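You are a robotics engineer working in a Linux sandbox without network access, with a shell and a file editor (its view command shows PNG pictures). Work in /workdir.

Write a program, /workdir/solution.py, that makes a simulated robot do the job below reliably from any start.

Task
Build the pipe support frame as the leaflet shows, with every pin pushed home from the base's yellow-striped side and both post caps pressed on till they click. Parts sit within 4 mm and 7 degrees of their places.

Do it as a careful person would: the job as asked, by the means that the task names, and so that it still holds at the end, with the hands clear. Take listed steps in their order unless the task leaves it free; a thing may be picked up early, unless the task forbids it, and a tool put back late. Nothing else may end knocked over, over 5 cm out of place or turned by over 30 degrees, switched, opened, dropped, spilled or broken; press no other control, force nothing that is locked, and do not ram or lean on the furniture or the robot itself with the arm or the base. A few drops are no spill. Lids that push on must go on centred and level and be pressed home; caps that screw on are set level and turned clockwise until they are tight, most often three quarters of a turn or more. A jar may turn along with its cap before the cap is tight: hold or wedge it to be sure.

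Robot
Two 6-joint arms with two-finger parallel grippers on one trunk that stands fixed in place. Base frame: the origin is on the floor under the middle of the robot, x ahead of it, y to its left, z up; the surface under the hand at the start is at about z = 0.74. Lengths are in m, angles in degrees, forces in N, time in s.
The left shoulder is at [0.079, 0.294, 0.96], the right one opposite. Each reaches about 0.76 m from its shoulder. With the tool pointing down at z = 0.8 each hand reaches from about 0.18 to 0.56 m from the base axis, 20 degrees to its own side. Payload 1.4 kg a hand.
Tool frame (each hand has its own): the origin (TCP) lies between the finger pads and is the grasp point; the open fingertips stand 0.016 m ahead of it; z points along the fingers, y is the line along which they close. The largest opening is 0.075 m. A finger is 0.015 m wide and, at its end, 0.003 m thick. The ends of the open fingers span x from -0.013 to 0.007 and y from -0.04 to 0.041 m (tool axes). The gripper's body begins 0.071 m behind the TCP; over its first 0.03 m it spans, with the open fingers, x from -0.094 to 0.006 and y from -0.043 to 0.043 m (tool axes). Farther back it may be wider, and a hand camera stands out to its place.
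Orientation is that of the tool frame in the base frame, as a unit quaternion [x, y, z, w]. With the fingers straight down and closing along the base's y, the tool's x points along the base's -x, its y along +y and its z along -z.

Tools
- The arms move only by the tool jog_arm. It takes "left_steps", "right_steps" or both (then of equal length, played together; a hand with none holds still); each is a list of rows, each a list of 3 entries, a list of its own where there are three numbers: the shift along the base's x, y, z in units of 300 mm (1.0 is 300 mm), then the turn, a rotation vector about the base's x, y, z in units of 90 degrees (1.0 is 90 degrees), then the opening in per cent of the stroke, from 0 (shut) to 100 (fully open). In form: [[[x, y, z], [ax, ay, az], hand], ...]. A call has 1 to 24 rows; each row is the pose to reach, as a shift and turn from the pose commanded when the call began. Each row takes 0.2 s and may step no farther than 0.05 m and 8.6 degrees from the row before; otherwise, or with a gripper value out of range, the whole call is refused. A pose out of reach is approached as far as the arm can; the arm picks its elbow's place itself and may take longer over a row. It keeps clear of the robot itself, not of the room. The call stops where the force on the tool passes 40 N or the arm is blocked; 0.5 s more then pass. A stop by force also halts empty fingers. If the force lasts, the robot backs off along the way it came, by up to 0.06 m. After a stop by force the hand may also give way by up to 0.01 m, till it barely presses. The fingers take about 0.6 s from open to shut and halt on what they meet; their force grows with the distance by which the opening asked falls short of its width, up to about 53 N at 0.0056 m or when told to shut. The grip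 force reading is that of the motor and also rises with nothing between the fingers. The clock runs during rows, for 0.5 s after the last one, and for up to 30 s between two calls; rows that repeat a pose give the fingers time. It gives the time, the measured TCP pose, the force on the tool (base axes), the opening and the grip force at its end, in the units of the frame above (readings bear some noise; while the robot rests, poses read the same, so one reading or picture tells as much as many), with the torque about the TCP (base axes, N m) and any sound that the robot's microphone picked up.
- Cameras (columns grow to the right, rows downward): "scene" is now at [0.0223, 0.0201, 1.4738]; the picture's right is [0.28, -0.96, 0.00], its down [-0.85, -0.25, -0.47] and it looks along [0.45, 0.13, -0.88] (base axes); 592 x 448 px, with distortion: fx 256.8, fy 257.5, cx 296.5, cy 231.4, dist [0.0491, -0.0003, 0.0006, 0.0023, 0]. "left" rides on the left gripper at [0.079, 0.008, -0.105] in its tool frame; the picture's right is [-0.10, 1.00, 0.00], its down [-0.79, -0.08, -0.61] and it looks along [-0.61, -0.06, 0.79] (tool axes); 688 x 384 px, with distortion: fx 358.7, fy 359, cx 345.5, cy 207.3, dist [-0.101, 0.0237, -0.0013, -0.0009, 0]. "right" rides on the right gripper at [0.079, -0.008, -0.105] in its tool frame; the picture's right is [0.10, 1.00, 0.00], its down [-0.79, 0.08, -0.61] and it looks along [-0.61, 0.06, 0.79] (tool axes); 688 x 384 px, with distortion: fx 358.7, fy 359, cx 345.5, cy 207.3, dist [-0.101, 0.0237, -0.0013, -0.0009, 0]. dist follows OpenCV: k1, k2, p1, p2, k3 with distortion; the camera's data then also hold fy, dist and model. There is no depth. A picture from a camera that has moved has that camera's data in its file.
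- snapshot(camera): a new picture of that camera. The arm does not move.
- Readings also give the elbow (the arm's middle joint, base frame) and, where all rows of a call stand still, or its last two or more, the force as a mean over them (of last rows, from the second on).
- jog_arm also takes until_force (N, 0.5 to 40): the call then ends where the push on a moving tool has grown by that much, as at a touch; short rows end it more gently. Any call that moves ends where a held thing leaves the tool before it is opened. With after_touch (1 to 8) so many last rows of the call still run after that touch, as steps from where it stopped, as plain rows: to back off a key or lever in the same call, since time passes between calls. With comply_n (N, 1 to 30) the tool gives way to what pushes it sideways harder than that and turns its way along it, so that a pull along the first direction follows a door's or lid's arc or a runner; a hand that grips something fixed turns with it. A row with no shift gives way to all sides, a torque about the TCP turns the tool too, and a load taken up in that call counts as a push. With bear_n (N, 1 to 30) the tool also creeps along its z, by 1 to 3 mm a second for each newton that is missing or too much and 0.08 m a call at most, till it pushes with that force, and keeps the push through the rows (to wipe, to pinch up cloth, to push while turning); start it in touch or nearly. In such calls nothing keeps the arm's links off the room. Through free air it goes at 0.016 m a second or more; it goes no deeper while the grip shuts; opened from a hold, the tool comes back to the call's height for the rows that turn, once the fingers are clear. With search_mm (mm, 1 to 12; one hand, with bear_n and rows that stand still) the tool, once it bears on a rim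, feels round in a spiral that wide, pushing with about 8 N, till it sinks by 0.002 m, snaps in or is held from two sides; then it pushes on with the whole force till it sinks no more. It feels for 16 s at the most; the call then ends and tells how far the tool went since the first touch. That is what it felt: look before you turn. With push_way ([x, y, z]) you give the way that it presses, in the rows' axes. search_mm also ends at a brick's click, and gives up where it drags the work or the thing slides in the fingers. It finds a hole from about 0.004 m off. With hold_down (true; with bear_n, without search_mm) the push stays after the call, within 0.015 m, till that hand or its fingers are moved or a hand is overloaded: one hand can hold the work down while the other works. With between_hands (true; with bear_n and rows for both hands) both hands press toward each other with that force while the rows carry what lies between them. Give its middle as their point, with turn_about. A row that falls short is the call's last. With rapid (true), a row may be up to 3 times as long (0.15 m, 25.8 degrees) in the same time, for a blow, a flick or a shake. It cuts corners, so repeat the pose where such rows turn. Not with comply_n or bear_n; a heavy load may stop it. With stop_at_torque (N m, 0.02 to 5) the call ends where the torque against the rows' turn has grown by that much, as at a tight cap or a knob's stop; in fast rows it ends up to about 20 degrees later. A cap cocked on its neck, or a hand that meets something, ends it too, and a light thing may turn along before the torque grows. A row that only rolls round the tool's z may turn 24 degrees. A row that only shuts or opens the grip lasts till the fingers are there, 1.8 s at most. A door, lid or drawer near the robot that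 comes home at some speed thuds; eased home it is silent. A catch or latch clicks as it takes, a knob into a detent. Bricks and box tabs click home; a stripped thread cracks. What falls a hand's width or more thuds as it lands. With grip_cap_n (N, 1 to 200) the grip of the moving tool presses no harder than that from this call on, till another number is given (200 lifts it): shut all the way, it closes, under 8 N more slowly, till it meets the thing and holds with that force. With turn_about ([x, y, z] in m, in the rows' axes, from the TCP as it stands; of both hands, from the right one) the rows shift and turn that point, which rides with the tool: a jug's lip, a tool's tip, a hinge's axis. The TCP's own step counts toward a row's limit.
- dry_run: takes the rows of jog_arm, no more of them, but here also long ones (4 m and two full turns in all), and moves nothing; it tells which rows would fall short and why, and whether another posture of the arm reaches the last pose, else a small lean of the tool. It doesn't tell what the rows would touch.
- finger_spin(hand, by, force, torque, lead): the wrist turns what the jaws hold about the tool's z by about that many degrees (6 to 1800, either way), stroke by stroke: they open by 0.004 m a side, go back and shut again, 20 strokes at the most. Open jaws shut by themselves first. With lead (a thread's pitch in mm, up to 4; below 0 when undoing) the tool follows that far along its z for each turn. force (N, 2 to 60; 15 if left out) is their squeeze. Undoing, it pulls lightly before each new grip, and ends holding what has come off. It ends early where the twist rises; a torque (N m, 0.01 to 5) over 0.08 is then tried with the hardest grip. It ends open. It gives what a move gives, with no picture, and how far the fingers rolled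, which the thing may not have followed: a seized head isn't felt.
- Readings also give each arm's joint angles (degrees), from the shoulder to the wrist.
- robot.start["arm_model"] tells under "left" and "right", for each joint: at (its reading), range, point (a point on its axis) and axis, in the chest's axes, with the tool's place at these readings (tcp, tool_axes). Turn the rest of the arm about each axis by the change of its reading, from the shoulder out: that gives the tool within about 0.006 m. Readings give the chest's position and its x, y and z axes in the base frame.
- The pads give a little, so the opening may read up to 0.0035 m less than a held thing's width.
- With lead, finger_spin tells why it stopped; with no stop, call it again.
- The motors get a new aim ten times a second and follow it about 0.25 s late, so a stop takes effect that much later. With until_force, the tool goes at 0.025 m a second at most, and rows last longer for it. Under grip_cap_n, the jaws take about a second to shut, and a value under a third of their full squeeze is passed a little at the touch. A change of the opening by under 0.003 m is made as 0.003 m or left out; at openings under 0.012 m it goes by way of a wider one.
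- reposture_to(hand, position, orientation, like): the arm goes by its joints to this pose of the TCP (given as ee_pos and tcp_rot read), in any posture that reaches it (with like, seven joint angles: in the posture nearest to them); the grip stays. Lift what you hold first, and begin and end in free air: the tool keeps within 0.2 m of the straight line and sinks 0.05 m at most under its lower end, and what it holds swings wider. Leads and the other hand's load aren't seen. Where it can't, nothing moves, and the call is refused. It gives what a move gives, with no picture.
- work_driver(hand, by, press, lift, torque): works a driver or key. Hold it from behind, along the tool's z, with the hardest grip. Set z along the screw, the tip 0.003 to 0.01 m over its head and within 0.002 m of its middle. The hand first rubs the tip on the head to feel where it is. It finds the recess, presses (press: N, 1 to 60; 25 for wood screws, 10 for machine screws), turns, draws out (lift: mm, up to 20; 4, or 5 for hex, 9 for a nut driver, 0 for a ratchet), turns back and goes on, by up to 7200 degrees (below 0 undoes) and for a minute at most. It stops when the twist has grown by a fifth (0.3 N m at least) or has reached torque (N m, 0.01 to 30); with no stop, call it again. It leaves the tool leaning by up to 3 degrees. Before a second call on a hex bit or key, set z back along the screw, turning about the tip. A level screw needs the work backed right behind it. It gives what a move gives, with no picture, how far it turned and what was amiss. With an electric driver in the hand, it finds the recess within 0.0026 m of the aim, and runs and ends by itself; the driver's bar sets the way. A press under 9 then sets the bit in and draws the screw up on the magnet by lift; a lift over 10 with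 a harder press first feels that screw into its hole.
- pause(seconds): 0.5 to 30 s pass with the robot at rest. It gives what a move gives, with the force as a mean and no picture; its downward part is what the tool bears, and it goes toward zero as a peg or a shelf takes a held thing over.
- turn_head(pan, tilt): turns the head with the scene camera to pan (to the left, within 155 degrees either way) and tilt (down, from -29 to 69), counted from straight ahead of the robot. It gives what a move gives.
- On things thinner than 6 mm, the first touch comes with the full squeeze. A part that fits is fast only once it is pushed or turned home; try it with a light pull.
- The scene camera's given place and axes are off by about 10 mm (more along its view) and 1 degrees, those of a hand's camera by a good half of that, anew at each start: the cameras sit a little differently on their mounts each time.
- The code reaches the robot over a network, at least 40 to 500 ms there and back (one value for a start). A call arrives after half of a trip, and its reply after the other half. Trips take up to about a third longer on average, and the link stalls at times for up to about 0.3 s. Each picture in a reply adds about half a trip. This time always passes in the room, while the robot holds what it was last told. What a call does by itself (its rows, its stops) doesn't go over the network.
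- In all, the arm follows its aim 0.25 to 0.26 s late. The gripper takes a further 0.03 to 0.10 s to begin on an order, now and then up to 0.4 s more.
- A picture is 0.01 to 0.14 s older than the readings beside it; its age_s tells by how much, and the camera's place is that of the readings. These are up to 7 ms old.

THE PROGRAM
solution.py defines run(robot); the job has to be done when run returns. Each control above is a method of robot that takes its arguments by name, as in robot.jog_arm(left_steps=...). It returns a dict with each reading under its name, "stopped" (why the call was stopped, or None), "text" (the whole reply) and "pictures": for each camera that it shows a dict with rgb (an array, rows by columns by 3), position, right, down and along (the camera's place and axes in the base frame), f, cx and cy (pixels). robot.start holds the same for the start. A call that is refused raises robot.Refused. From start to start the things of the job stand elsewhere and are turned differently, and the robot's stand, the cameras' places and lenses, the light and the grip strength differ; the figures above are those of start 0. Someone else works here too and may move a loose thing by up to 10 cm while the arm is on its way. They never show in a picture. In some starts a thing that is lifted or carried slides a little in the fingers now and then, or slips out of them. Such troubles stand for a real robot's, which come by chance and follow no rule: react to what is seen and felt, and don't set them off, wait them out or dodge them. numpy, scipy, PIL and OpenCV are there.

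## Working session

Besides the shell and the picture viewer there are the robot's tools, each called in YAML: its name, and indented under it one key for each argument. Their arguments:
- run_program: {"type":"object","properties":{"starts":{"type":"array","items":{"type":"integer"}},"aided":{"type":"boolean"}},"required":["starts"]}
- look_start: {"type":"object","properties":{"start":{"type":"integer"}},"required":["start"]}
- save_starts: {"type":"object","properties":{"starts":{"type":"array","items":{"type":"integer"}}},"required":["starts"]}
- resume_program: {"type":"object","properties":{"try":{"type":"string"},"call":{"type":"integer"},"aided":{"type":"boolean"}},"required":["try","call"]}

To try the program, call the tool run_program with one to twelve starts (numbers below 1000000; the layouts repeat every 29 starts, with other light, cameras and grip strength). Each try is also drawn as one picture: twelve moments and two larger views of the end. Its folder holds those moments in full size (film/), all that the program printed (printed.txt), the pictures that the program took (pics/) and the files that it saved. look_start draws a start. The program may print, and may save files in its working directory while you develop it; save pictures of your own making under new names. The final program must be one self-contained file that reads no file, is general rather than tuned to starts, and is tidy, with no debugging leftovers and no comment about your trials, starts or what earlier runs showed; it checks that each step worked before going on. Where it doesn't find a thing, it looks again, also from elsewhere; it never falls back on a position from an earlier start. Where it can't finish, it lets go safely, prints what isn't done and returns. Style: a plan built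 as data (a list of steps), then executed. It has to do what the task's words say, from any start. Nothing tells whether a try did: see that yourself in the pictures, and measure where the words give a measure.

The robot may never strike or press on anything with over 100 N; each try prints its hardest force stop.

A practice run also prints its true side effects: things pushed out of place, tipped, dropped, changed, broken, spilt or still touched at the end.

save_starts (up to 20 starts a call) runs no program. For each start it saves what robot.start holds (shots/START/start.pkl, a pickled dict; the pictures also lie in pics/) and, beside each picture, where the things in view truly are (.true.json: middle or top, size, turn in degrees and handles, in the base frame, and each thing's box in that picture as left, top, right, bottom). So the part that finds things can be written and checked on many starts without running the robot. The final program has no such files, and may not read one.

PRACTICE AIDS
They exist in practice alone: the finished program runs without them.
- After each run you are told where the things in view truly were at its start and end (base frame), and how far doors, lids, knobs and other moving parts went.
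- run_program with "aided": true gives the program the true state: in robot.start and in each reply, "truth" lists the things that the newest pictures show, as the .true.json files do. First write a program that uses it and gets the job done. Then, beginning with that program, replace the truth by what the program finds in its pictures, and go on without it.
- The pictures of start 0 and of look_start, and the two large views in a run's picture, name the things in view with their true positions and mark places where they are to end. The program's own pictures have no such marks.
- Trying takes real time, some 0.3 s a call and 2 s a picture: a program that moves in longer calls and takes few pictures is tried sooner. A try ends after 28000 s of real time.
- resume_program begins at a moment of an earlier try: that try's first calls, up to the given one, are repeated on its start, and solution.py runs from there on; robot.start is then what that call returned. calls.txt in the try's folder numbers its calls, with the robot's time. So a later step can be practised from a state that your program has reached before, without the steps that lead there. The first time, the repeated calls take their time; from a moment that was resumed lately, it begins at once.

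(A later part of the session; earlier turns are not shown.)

View /workdir/runs/038_start355/film.png

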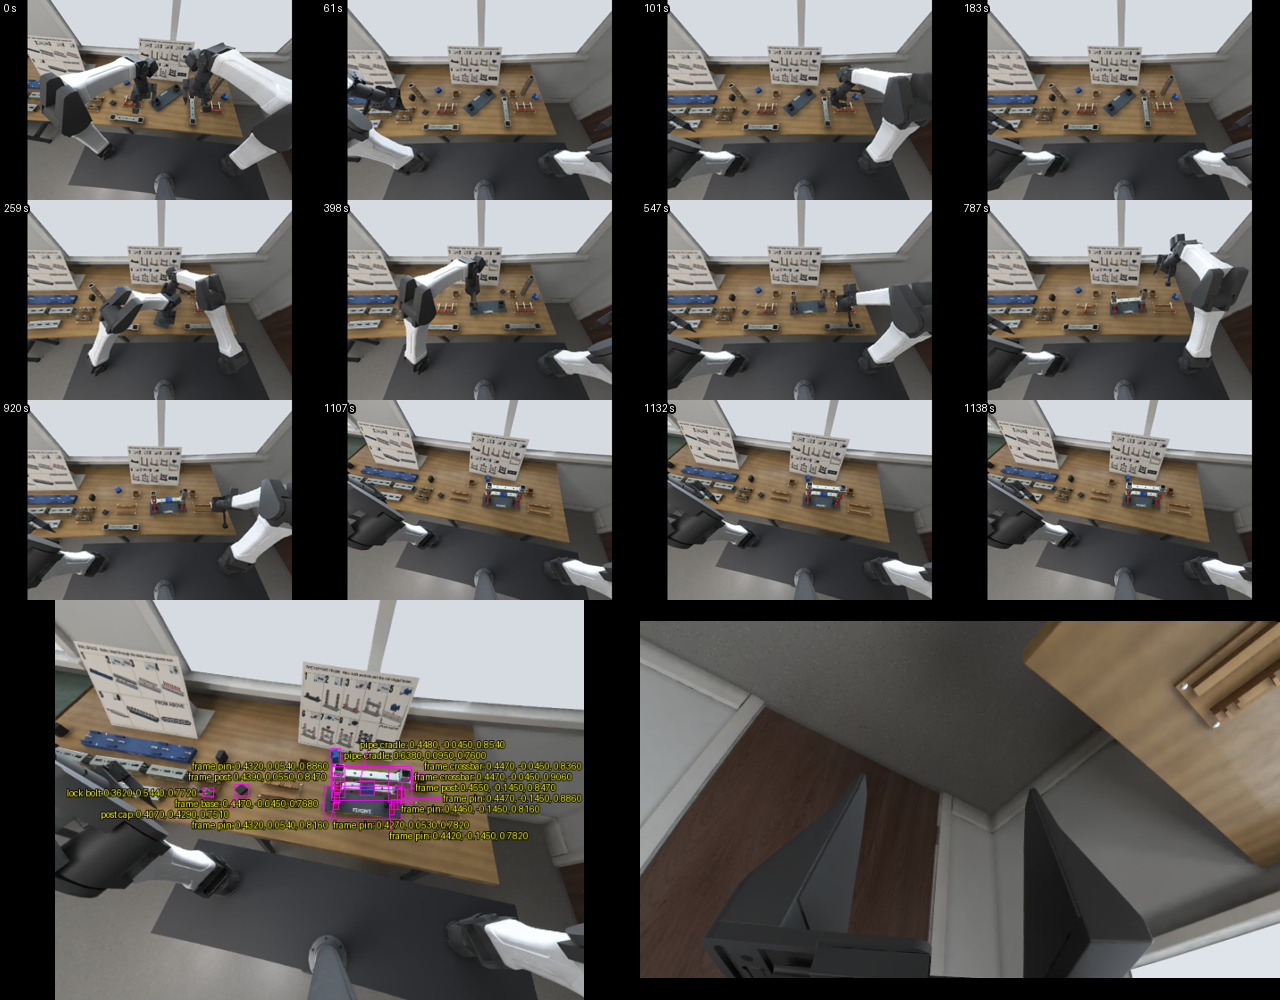

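```bash
cd /workdir && cat src/70_handle.py src/60_grips.py
```

```text
# ---------------------------------------------------------------- taking parts up and putting them down

ON_TABLE = spread((1, 1, 0.2), (0.05, 0.05, 1))
NUDGED = spread((25, 25, 0.3), (0.05, 0.05, 12))
GRIPPED = spread((1, 0.4, 1), (0.6, 1.2, 0.6))
CANTED = spread((2, 1, 2), (4, 2.4, 3))
SLID = spread((5, 0.5, 5), (1, 7, 1))
LIFTS = np.array([shift(z=z) for z in (0.02, 0.012, 0.005)])
HANDY = 0.42
JOLTS = np.array([pose(np.array((x, y, 0)) * MM, EZ * turn * DEG) for x, y, turn in
                  ((0, 0, 0), (6, 0, 3), (-6, 0, -3), (0, 6, -3), (0, -6, 3))])


@dataclass
class Grasp:
    """A way to take a part: the indices are those of pick_costs."""
    cost: float
    arm: Arm
    part: Thing
    cants: np.ndarray
    hold: int
    twin: int
    cant: int
    way: int


def carrying_cants(part):
    return LEVEL if part.kind == "pin" else CANTS


def drags(place):
    """Short shifts that bring a part nearer to where the hands work best, the most telling first."""
    way = np.sign(HANDY - place[0, 3])
    return np.array([shift(way * length * np.cos(turn * DEG), length * np.sin(turn * DEG))
                     for length in (0.036, 0.026, 0.016) for turn in (0, -40, 40)])


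class Handler:
    def __init__(self, bench):
        self.bench, self.belief = bench, bench.belief
        self.work_area = []

    def picks(self, arm, part, place, chosen, cants, but=()):
        """pick_costs for a part, were it to lie at place and some things not there. Holds that have failed cost more."""
        obstacles = self.bench.obstacles(arm, [part, *but], [(place, part.shape.bulk)], arms=False)
        grips = GRIPS[part.kind]
        costs, tools = pick_costs(arm, grips, place, obstacles, chosen, cants), grips.twins @ grips.holds[:, None]
        for tool in (tool for hand, tool in part.tried if hand is arm):
            costs += 2 * np.exp(-(((tools - tool) * [2, 2, 2, 40]) ** 2).sum(axis=(2, 3)))[..., None, None]
        return costs

    def choose(self, part, later=None, place=None, but=(), cants=LEVEL):
        """The cheapest grasp of a part, given what each arm's holds cost later on, or None."""
        grasps, own = [], GRIPS[part.kind].costs
        place = self.bench.place(part) if place is None else place
        for arm, costs in (later or dict.fromkeys(self.bench.arms, 0 * own)).items():
            if np.isfinite(costs).any():
                total = self.picks(arm, part, place, np.isfinite(costs), cants, but) + (costs + own)[:, None, None, None]
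                grasps.append(Grasp(total.min(), arm, part, cants, *np.unravel_index(total.argmin(), total.shape)))
        return min((grasp for grasp in grasps if np.isfinite(grasp.cost)), key=lambda grasp: grasp.cost, default=None)

    def approach(self, grasp):
        """The tool's poses from the grasp outwards."""
        grips = GRIPS[grasp.part.kind]
        sweeps = pick_sweeps(self.bench.place(grasp.part), grips.holds[[grasp.hold]], grips.twins, grasp.cants)
        return sweeps[0, grasp.twin, grasp.cant, grasp.way]

    def is_upright_cap(self, part):
        return part.kind == "cap" and self.bench.place(part)[2, 2] > 0.9

    def suppose_upturned(self, cap):
        place = self.bench.place(cap) @ RESTS["cap"][1]
        self.bench.put(cap, None, place, in_axes(place, 9 * ON_TABLE))

    def feel_top(self, grasp):
        """Pinches the top of a cap, which looks much the same either way up, to make sure that it is the wide head."""
        arm, tool, opening = grasp.arm, self.approach(grasp)[0], grasp.arm.opening
        top = apply(self.bench.place(grasp.part), CAP_HEIGHT * MM * EZ)
        arm.settle(shift(z=top[2] - 5 * MM - apply(tool, FINGER_END)[:, 2].min()) @ tool, 0.8)
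        arm.set_grip(0, touching=True)
        width = arm.width
        arm.set_grip(opening, touching=True)
        if abs(width - PLUG_WIDTH) < 7.5:
            self.suppose_upturned(grasp.part)
            raise Setback("a cap stands on its head")

    def confirm(self, arm, part):
        """Measures a part that is about to be taken, and makes sure that it still lies as the grasp was planned."""
        before = self.bench.place(part)
        self.belief.loosen(part, in_axes(before, ON_TABLE))
        if not self.bench.look(arm, part, in_axes(before, NUDGED / (16 if part.kind == "pin" else 1))):
            if self.is_upright_cap(part):
                self.suppose_upturned(part)
                if self.bench.look(arm, part, in_axes(before, NUDGED / 9)):
                    raise Setback("a cap stands on its head")
            part.credit = -1
            raise Setback(f"a {part.kind} isn't where it was")
        distance, angle = gap(before, self.bench.place(part))
        if distance > 0.01 or angle > 8:
            part.tried = []
            raise Setback(f"a {part.kind} has moved")

    def close_on(self, grasp):
        """Shuts the fingers on a part; gives by what step the pads are off their aim."""
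        arm, part, grips = grasp.arm, grasp.part, GRIPS[grasp.part.kind]
        self.bench.other(arm).park()
        part.tried.append((arm, grips.twins[grasp.twin] @ grips.holds[grasp.hold]))
        roomy = arm.room(self.bench.obstacles(arm), arm.solve(self.approach(grasp)[3:]), STROKE)[0] > 8 * MM
        arm.reopen(STROKE if roomy else grips.widths[grasp.hold] + PLAY)
        arm.travel(self.approach(grasp)[3])
        self.confirm(arm, part)
        arm.opening = grips.widths[grasp.hold] + PLAY
        arm.glide(self.approach(grasp)[3])
        arm.glide(self.approach(grasp)[2])
        if self.bench.measure(self.bench.snap(arm), part) is False:
            self.confirm(arm, part)
        arm.glide(self.approach(grasp)[1])
        if self.is_upright_cap(part):
            self.feel_top(grasp)
        arm.settle(self.approach(grasp)[0], 0.8)
        off = step_between(self.approach(grasp)[0] @ pose(PAD), arm.tool @ pose(PAD))
        if np.linalg.norm(off[:3]) > 4 * MM:
            raise Setback(f"something keeps the fingers off a {part.kind}")
        arm.set_grip(0, touching=True)
        return off

    def take(self, grasp):
        """Grips a part and lifts it."""
        arm, part, grips = grasp.arm, grasp.part, GRIPS[grasp.part.kind]
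        off = self.close_on(grasp)
        if abs(arm.width - grips.widths[grasp.hold]) > 5:
            raise Setback(f"the {part.kind} isn't between the fingers")
        hold = nudge(grips.holds[grasp.hold] @ pose(PAD), off * [1, 0, 1, 0, 1, 0]) @ pose(-PAD)
        self.lift(arm, part, hold, CANTED if grasp.cant else GRIPPED)
        part.tried.pop()

    def pluck(self, grasp):
        """Takes up a part by feel alone, with the fingers wide open."""
        arm = grasp.arm
        self.bench.other(arm).park()
        arm.reopen(STROKE)
        arm.travel(self.approach(grasp)[3])
        arm.glide(self.approach(grasp)[0], 4)
        arm.set_grip(0, touching=True)
        self.lift(arm, grasp.part, GRIPS[grasp.part.kind].holds[grasp.hold], SLID)

    def lift(self, arm, part, hold, doubt):
        self.bench.put(part, arm, inverse(hold), spread(0, 0))
        self.loosen_load(arm, doubt)
        for lifted in LIFTS @ arm.tool:
            if joint_slack(arm.solve(lifted)) > 1:
                arm.glide(lifted, 5)
                break
        arm.withdraw()
        self.check_load(arm, [self.bench.snap(arm)])

    def about_pads(self, arm, cov):
        """A covariance of the load's pose in the fingers, given in tool axes about the pads, in the load's axes."""
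        to_load = adjoint(inverse(self.belief.means[arm.load]) @ pose(PAD))
        return to_load @ cov @ to_load.T

    def loosen_load(self, arm, cov):
        self.belief.loosen(arm.load, self.about_pads(arm, cov))

    def check_load(self, arm, pictures):
        """Measures how the load sits in the fingers, where it may have slid; gives whether it sits as it did."""
        if arm.width < 8:
            raise Setback(f"the {arm.load.kind} has slipped out")
        self.loosen_load(arm, SLID / 400)
        slid = self.bench.follow(pictures, arm.load, self.about_pads(arm, SLID))
        return any([self.bench.measure(picture, arm.load) for picture in pictures]) and not slid

    def spots(self, part, rest, avoid):
        """Free places for a part to rest in, by spot and turn; the spots nearest to it come first."""
        here = self.bench.place(part)[:3, 3]
        grid = np.array([(x, y, TABLE) for x in np.arange(0.21, 0.64, 0.02) for y in np.arange(-0.6, 0.6, 0.02)])
        grid = grid[np.argsort(np.linalg.norm(grid - here, axis=1))]
        places = shifts(grid)[:, None] @ np.array(turns_about(EZ, 8)) @ rest
        others = self.bench.bodies(thing for thing in self.bench.things if thing is not part)
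        obstacles = Obstacles([(shift(0.03, 0, -0.05), ROOM[:1]), *self.bench.keep_out, *others, *avoid])
        corners = np.vstack([list(itertools.product(*limits)) for limits in part.shape.bulk])
        flat = places.reshape(-1, 4, 4)
        free = self.bench.table_room(corners @ np.swapaxes(flat[:, :3, :3], 1, 2) + flat[:, None, :3, 3]).min(axis=1) > 0.012
        free[free] = obstacles.room([(flat[free], part.shape.skin, 0)]) > 0.022
        found, free = [], free.reshape(places.shape[:2])
        for i in np.flatnonzero(free.any(axis=1)):
            if all(np.linalg.norm(grid[i] - grid[j]) > 0.055 or (free[i] & ~free[j]).any() for j in found):
                found.append(i)
        return [places[i][free[i]] for i in found]

    def set_down(self, arm, place):
        """Puts the load down on the table."""
        part = arm.load
        arm.travel(shift(z=HOVER + 0.008) @ place @ inverse(self.belief.means[part]))
        self.check_load(arm, [self.bench.snap(arm)])
        goal = place @ inverse(self.belief.means[part])
        arm.glide(shift(z=0.008) @ goal)
        arm.probe(goal, -EZ, np.arange(4, -16, -2.5) * MM, [PAD])
        arm.set_grip(arm.width + 12)
        self.bench.put(part, None, place, in_axes(place, 4 * ON_TABLE))
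        arm.withdraw()
        arm.set_grip(STROKE)
        self.bench.look(arm, part, in_axes(place, NUDGED / 9))

    def move(self, part, rests, suits=None, avoid=()):
        """Moves a part to the nearest free place that suits(place); gives whether there is one that a hand can do."""
        grips, here, cants = GRIPS[part.kind], self.bench.place(part), carrying_cants(part)
        picks = {arm: self.picks(arm, part, here, grips.every, cants).min(axis=(1, 2, 3)) + grips.costs
                 for arm in self.bench.arms}
        arms = sorted((arm for arm in picks if np.isfinite(picks[arm].min())), key=lambda arm: picks[arm].min())
        for rest, more, arm in itertools.product(rests, (self.work_area, []), arms):
            obstacles = self.bench.obstacles(arm, [part], arms=False)
            for places in self.spots(part, rest, [*avoid, *more])[:40]:
                later = put_costs(arm, grips, places, -EZ, 0, obstacles, picks[arm] < picks[arm].min() + 5)
                totals = (later + picks[arm][:, None]).min(axis=0)
                for i in np.argsort(totals)[:4]:
                    if np.isfinite(totals[i]) and (suits is None or suits(places[i])):
                        self.take(self.choose(part, {arm: later[:, i]}, cants=cants))
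                        self.set_down(arm, places[i])
                        return True
        return False

    def drag_out(self, part):
        """Drags a part out of a spot where the jaws can't close squarely on it; gives whether a hand can."""
        grasp = self.choose(part, cants=AWKWARD)
        if not grasp:
            return False
        arm, tools, opening = grasp.arm, self.approach(grasp), GRIPS[part.kind].widths[grasp.hold] + PLAY
        pads, steps = pose(apply(tools[0], PAD)), drags(self.bench.place(part))
        moves = steps @ pads @ spin(EZ, AWKWARD[grasp.cant, 1]) @ inverse(pads)
        obstacles = self.bench.obstacles(arm, [part], arms=False)
        free = obstacles.room([(shift(z=0.008) @ moves @ self.bench.place(part), part.shape.skin, 0)]) > 0.007
        free &= np.isfinite(arm.rate(steps[:, None] @ tools, obstacles, opening))
        if free.any():
            self.close_on(grasp)
            arm.glide(steps[free][0] @ arm.tool, 4, touching=True)
            arm.set_grip(opening)
            place = moves[free][0] @ self.bench.place(part)
            self.bench.put(part, None, place, in_axes(place, 9 * ON_TABLE))
            arm.withdraw()
            self.bench.look(arm, part, in_axes(place, NUDGED / 9))
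        return free.any()

    def free(self, part):
        """Makes a part that no hand can take free to be taken; gives whether there was anything to do."""
        others = [other for other in self.bench.things if other.loose and other is not part]
        place = self.bench.place(part)
        if self.choose(part, cants=carrying_cants(part)):
            return False
        grasp, room = self.choose(part, but=others, cants=carrying_cants(part)), []
        if not grasp:
            if self.drag_out(part):
                return True
            grasp, room = self.choose(part, but=others, cants=AWKWARD), [(drags(place)[0] @ place, part.shape.bulk)]
        room = room + grasp.arm.swept(self.approach(grasp)) if grasp else []
        in_the_way = sorted(set(self.bench.loose_in(room)) - {part}, key=lambda other: gap(self.bench.place(other), place)[0])
        return any(self.move(other, RESTS[other.kind][:2], avoid=room) for other in in_the_way)

    def clear(self, bodies, but=()):
        """Moves the loose parts, but for some, out of some boxes."""
        for _ in range(12):
            in_the_way = [part for part in self.bench.loose_in(bodies) if part not in but]
            if not in_the_way:
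                return
            in_the_way.sort(key=lambda part: -np.ptp(part.shape.skin, axis=0).max())
            if not any(self.move(part, RESTS[part.kind][:2], avoid=bodies) for part in in_the_way):
                if not any(self.free(part) for part in in_the_way):
                    break
        raise Setback(f"a {in_the_way[0].kind} can't be moved out of the way")

    def lay_anew(self, parts, later):
        """Lays one of some parts so that a hold suits both there and later on, or else turns it or frees it."""
        def suits(part, place):
            middle = pose(place[:3, 3])
            return all(self.choose(part, later, jolted) for jolted in middle @ JOLTS @ inverse(middle) @ place)

        rests = RESTS[parts[0].kind]
        if not (any(self.move(part, rests, partial(suits, part)) for part in parts)
                or any(self.move(part, rests, lambda place: gap(place, self.bench.place(part))[1] > 80) for part in parts)
                or any(self.free(part) for part in parts)):
            raise Setback(f"no {parts[0].kind} can be taken")

    def unload(self, arm):
        """Puts down what the hand holds, in any way that it can rest."""
        part, hold = arm.load, inverse(self.belief.means[arm.load])
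        obstacles = self.bench.obstacles(arm)
        for rest, avoid in itertools.product(RESTS[part.kind], (self.work_area, [])):
            for places in self.spots(part, rest, avoid):
                places = (places[:, None] @ GRIPS[part.kind].twins).reshape(-1, 4, 4)
                costs = arm.rate(put_sweeps(places, -EZ, 0, hold[None])[0], obstacles, arm.width + 10, least=0)
                if np.isfinite(costs.min()):
                    return self.set_down(arm, places[costs.argmin()])
        raise Setback(f"no place to put the {part.kind} down")


# ---------------------------------------------------------------- ways to hold the parts, and their places

PAD = np.array([-1, 0, 6]) * MM
FINGERTIP = np.array([1, 0, 16]) * MM
FINGER_END = np.array([(-4, 0, 16), (7, 0, 16)]) * MM


class Grips:
    """The ways to hold or push a kind of part: the tool's poses in its axes, its widths there (mm) and their costs.

    Each way comes from a spot (point in mm, turn of the jaws, width, cost) and a lean about the line
    along which the jaws close. The twins are the turns that leave the part looking the same.
    """

    def __init__(self, spots, leans, best_lean, twins, contact=PAD):
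        ways = [(pose(np.array(point) * MM) @ tool_turn(turn, lean) @ pose(-contact), width,
                 cost + min(((abs(lean) - best_lean) / 50) ** 2, 2)) for point, turn, width, cost in spots for lean in leans]
        self.holds, self.widths, self.costs = map(np.array, zip(*ways))
        self.twins, self.every = np.array(twins), np.ones(len(ways), bool)


def turns_about(axis, count):
    return [spin(axis, 360 * i / count) for i in range(count)]


# How far (degrees) the jaws may be off level, and turned off a part's faces, as they close on a part
# that is to be built in, carried aside, or only dragged.
LEVEL = np.array([(0, 0)])
CANTS = np.array([(0, 0), (-9, 0), (9, 0)])
AWKWARD = np.array([(sign * cant, sign * skew) for cant, skew in ((17, 0), (25, 0), (0, 12), (0, 24)) for sign in (-1, 1)])
ALL_ROUND = range(-170, 181, 10)
GRIPS = {
    "post": Grips([((0, 0, z), 0, 30, cost) for z, cost in ((168, 0), (148, 0), (117, 0.2), (85, 0.5))],
                  ALL_ROUND, 20, turns_about(EZ, 4)),
    "bar": Grips([((x, 0, 18), 0, 30, (x / 35) ** 2) for x in (-58, -40, -30, -15, 15, 30, 40, 58)],
                 range(-40, 41, 8), 0, turns_about(EZ, 2)),
    "pin": Grips([((-33, 0, 5), 0, 18, 0), ((-36, 0, 5), 0, 18, 0.5), ((-34, 0, 7.5), 0, 18, 1), ((-30, 0, 7.5), 180, 18, 1)],
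                 (-30, -20, -10, 0, 10, *range(20, 51, 5)), 35, turns_about(EX, 36)),
    "cradle": Grips([((0, 0, 20), 0, 39, 0), ((0, 0, 27), 90, 44, 0.3), ((12, 0, 13), 0, 39, 3), ((-12, 0, 20), 0, 39, 3)],
                    ALL_ROUND, 10, turns_about(EZ, 2)),
    "cap": Grips([((0, 0, 18), 0, 36, 0), ((14, 0, 7), 0, 36, 3)], ALL_ROUND, 10, turns_about(EZ, 4)),
}
PUSHES = {
    "post": Grips([((0, 0, POST_LENGTH), 0, 24, 0)], range(-20, 21, 10), 0, turns_about(EZ, 4), contact=FINGERTIP),
    "bar": Grips([((x, 0, BAR_HEIGHT), 0, 12, abs(x) / 10) for x in (-30, -15, 15, 30)], range(-30, 31, 10), 0,
                 turns_about(EZ, 2), contact=FINGERTIP),
    "pin": Grips([((-PIN_TIP - 2, 0, 0), 0, 0, 0)], range(30, 76, 5), 55, turns_about(EX, 36), contact=FINGERTIP),
    "cradle": Grips([((0, 0, 22), 0, 0, 0)], range(-30, 31, 10), 0, turns_about(EZ, 4), contact=FINGERTIP),
    "cap": Grips([((0, 0, CAP_HEIGHT), 0, 0, 0)], range(-20, 21, 5), 0, turns_about(EZ, 24), contact=FINGERTIP),
}
# How each kind can lie on the table; the first is the one from which it is built in.
RESTS = {
    "post": [np.eye(4), shift(-0.095, 0, 0.015) @ spin(EY, 90)],
    "bar": [np.eye(4), shift(0, 0.015, 0.02) @ spin(EX, 90)],
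    "pin": [shift(z=0.0069) @ spin(EY, 5.6)],
    "cradle": [np.eye(4), shift(z=0.03) @ spin(EX, 180), shift(0, 0.015, 0.0195) @ spin(EX, 90),
               shift(0.015, 0, 0.022) @ spin(EY, -90)],
    "cap": [np.eye(4), shift(z=0.023) @ spin(EX, 180), shift(0.012, 0, 0.018) @ spin(EY, -90)],
}


@dataclass(eq=False)
class Slot:
    """A part's place in the base's axes. It slides in by `travel` (m) along `way`, led by the parts in `led_by`."""
    name: str
    kind: str
    place: np.ndarray
    way: np.ndarray
    travel: float
    led_by: tuple = ()
    part: Thing = None


def post_slot(side):
    return Slot(f"{SIDES[side]} post", "post", shift(side * POST_X * MM, 0, PLATE * MM), -EZ, (SOCKET_TOP - PLATE) * MM)


def pin_slot(post, hole):
    in_socket = PLATE + hole < SOCKET_TOP
    face = SOCKET_HALF if in_socket else POST_HALF
    place = post.place @ shift(0, (-face - PIN_SHOULDER) * MM, hole * MM) @ spin(EZ, 90)
    return Slot(f"pin at {hole} mm in the {post.name}", "pin", place, EY, (PIN_TIP - PIN_SHOULDER) * MM,
                () if in_socket else (post,))


def bar_slot(name, posts, hole):
    return Slot(f"{name} crossbar", "bar", shift(z=(PLATE + hole + HOLE) * MM), -EZ, (POST_LENGTH - hole - HOLE) * MM, posts)


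def cradle_slot(bar):
    place = bar.place @ shift(z=(BAR_HEIGHT - CRADLE_LEGS) * MM)
    return Slot(f"cradle on the {bar.name}", "cradle", place, -EZ, CRADLE_LEGS * MM, (bar,))


def cap_slot(post):
    place = post.place @ shift(z=(POST_LENGTH - CAP_PLUG) * MM)
    return Slot(f"cap on the {post.name}", "cap", place, -EZ, CAP_PLUG * MM, (post,))


SIDES = {-1: "left", 1: "right"}


def leaflet_slots():
    """The places in the order in which the leaflet fills them."""
    posts = tuple(post_slot(side) for side in SIDES)
    lower, upper = (bar_slot(name, posts, hole) for name, hole in zip(("lower", "upper"), RINGED_HOLES))
    return [*posts,
            *(pin_slot(post, POST_HOLES[0]) for post in posts),
            *(pin_slot(post, RINGED_HOLES[0]) for post in posts),
            lower,
            cradle_slot(lower),
            *(pin_slot(post, RINGED_HOLES[1]) for post in posts),
            upper,
            cradle_slot(upper),
            *(cap_slot(post) for post in posts)]


HOVER = 0.012
PLAY = 14


def by_width(grips, chosen, rate):
    """Costs for the chosen ways to hold, rated in groups of one width; inf for the others."""
    costs = None
    for width in np.unique(grips.widths[chosen]):
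        group = np.flatnonzero(chosen & (grips.widths == width))
        found = rate(grips.holds[group], width)
        costs = np.full((len(chosen), *found.shape[1:]), np.inf) if costs is None else costs
        costs[group] = found
    return costs


def pick_sweeps(place, holds, twins, cants):
    """Tool poses up from a part at place, by hold, twin, cant, way out and distance. Steep jaws grip less deep."""
    tools = place @ twins @ holds[:, None]
    axes = unit(np.cross(tools[..., :3, 1], EZ))
    turns = (axes[:, :, None] * cants[:, :1] + EZ * cants[:, 1:]) * DEG
    turns = Rotation.from_rotvec(turns.reshape(-1, 3)).as_matrix()
    canted = np.repeat(tools[:, :, None], len(cants), axis=2) @ pose(PAD)
    canted[..., :3, :3] = turns.reshape(*canted.shape[:3], 3, 3) @ canted[..., :3, :3]
    backs = shifts(-PAD - 0.5 * MM * np.maximum(np.abs(cants[:, :1]) - CANTS.max(), 0) * EZ)
    return ways_out((canted @ backs).reshape(-1, 4, 4), 0.05).reshape(*tools.shape[:2], len(cants), 3, 4, 4, 4)


def pick_costs(arm, grips, place, obstacles, chosen, cants):
    """What it costs to take a part from place, by hold, twin, cant and way in."""
    def rate(holds, width):
        sweeps = pick_sweeps(place, holds, grips.twins, cants)
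        cost = np.full(sweeps.shape[:4], np.inf)
        jaws = sweeps[:, :, 0, 0, 0, 2, :3]
        live = (np.abs(jaws[..., 1]) < (0.3 if len(grips.twins) > 4 else 0.72)) & (jaws[..., 2] < 0.1)
        if live.any():
            cost[live] = arm.rate(sweeps[live].reshape(-1, 4, 4, 4), obstacles, width + PLAY).reshape(-1, *cost.shape[2:])
        return cost + (8 * jaws[..., 1, None, None]) ** 2 + ((cants / (9, 15)) ** 2).sum(axis=1, keepdims=True)

    return by_width(grips, chosen, rate)


def put_sweeps(goals, way, travel, holds):
    """Tool poses from a part's goals back out of its place, by hold, goal and distance."""
    backs = shifts(-way * np.r_[np.linspace(0, travel, 2 + int(travel / 0.03)), travel + HOVER][:, None])
    return backs @ (goals @ holds[:, None])[:, :, None]


def put_costs(arm, grips, goals, way, travel, obstacles, chosen):
    """What it costs to bring a part to each of some goals, by hold and goal."""
    def rate(holds, width):
        sweeps = put_sweeps(goals, way, travel, holds)
        return arm.rate(sweeps.reshape(-1, *sweeps.shape[2:]), obstacles, width + 8).reshape(sweeps.shape[:2])

    return by_width(grips, chosen, rate)
```

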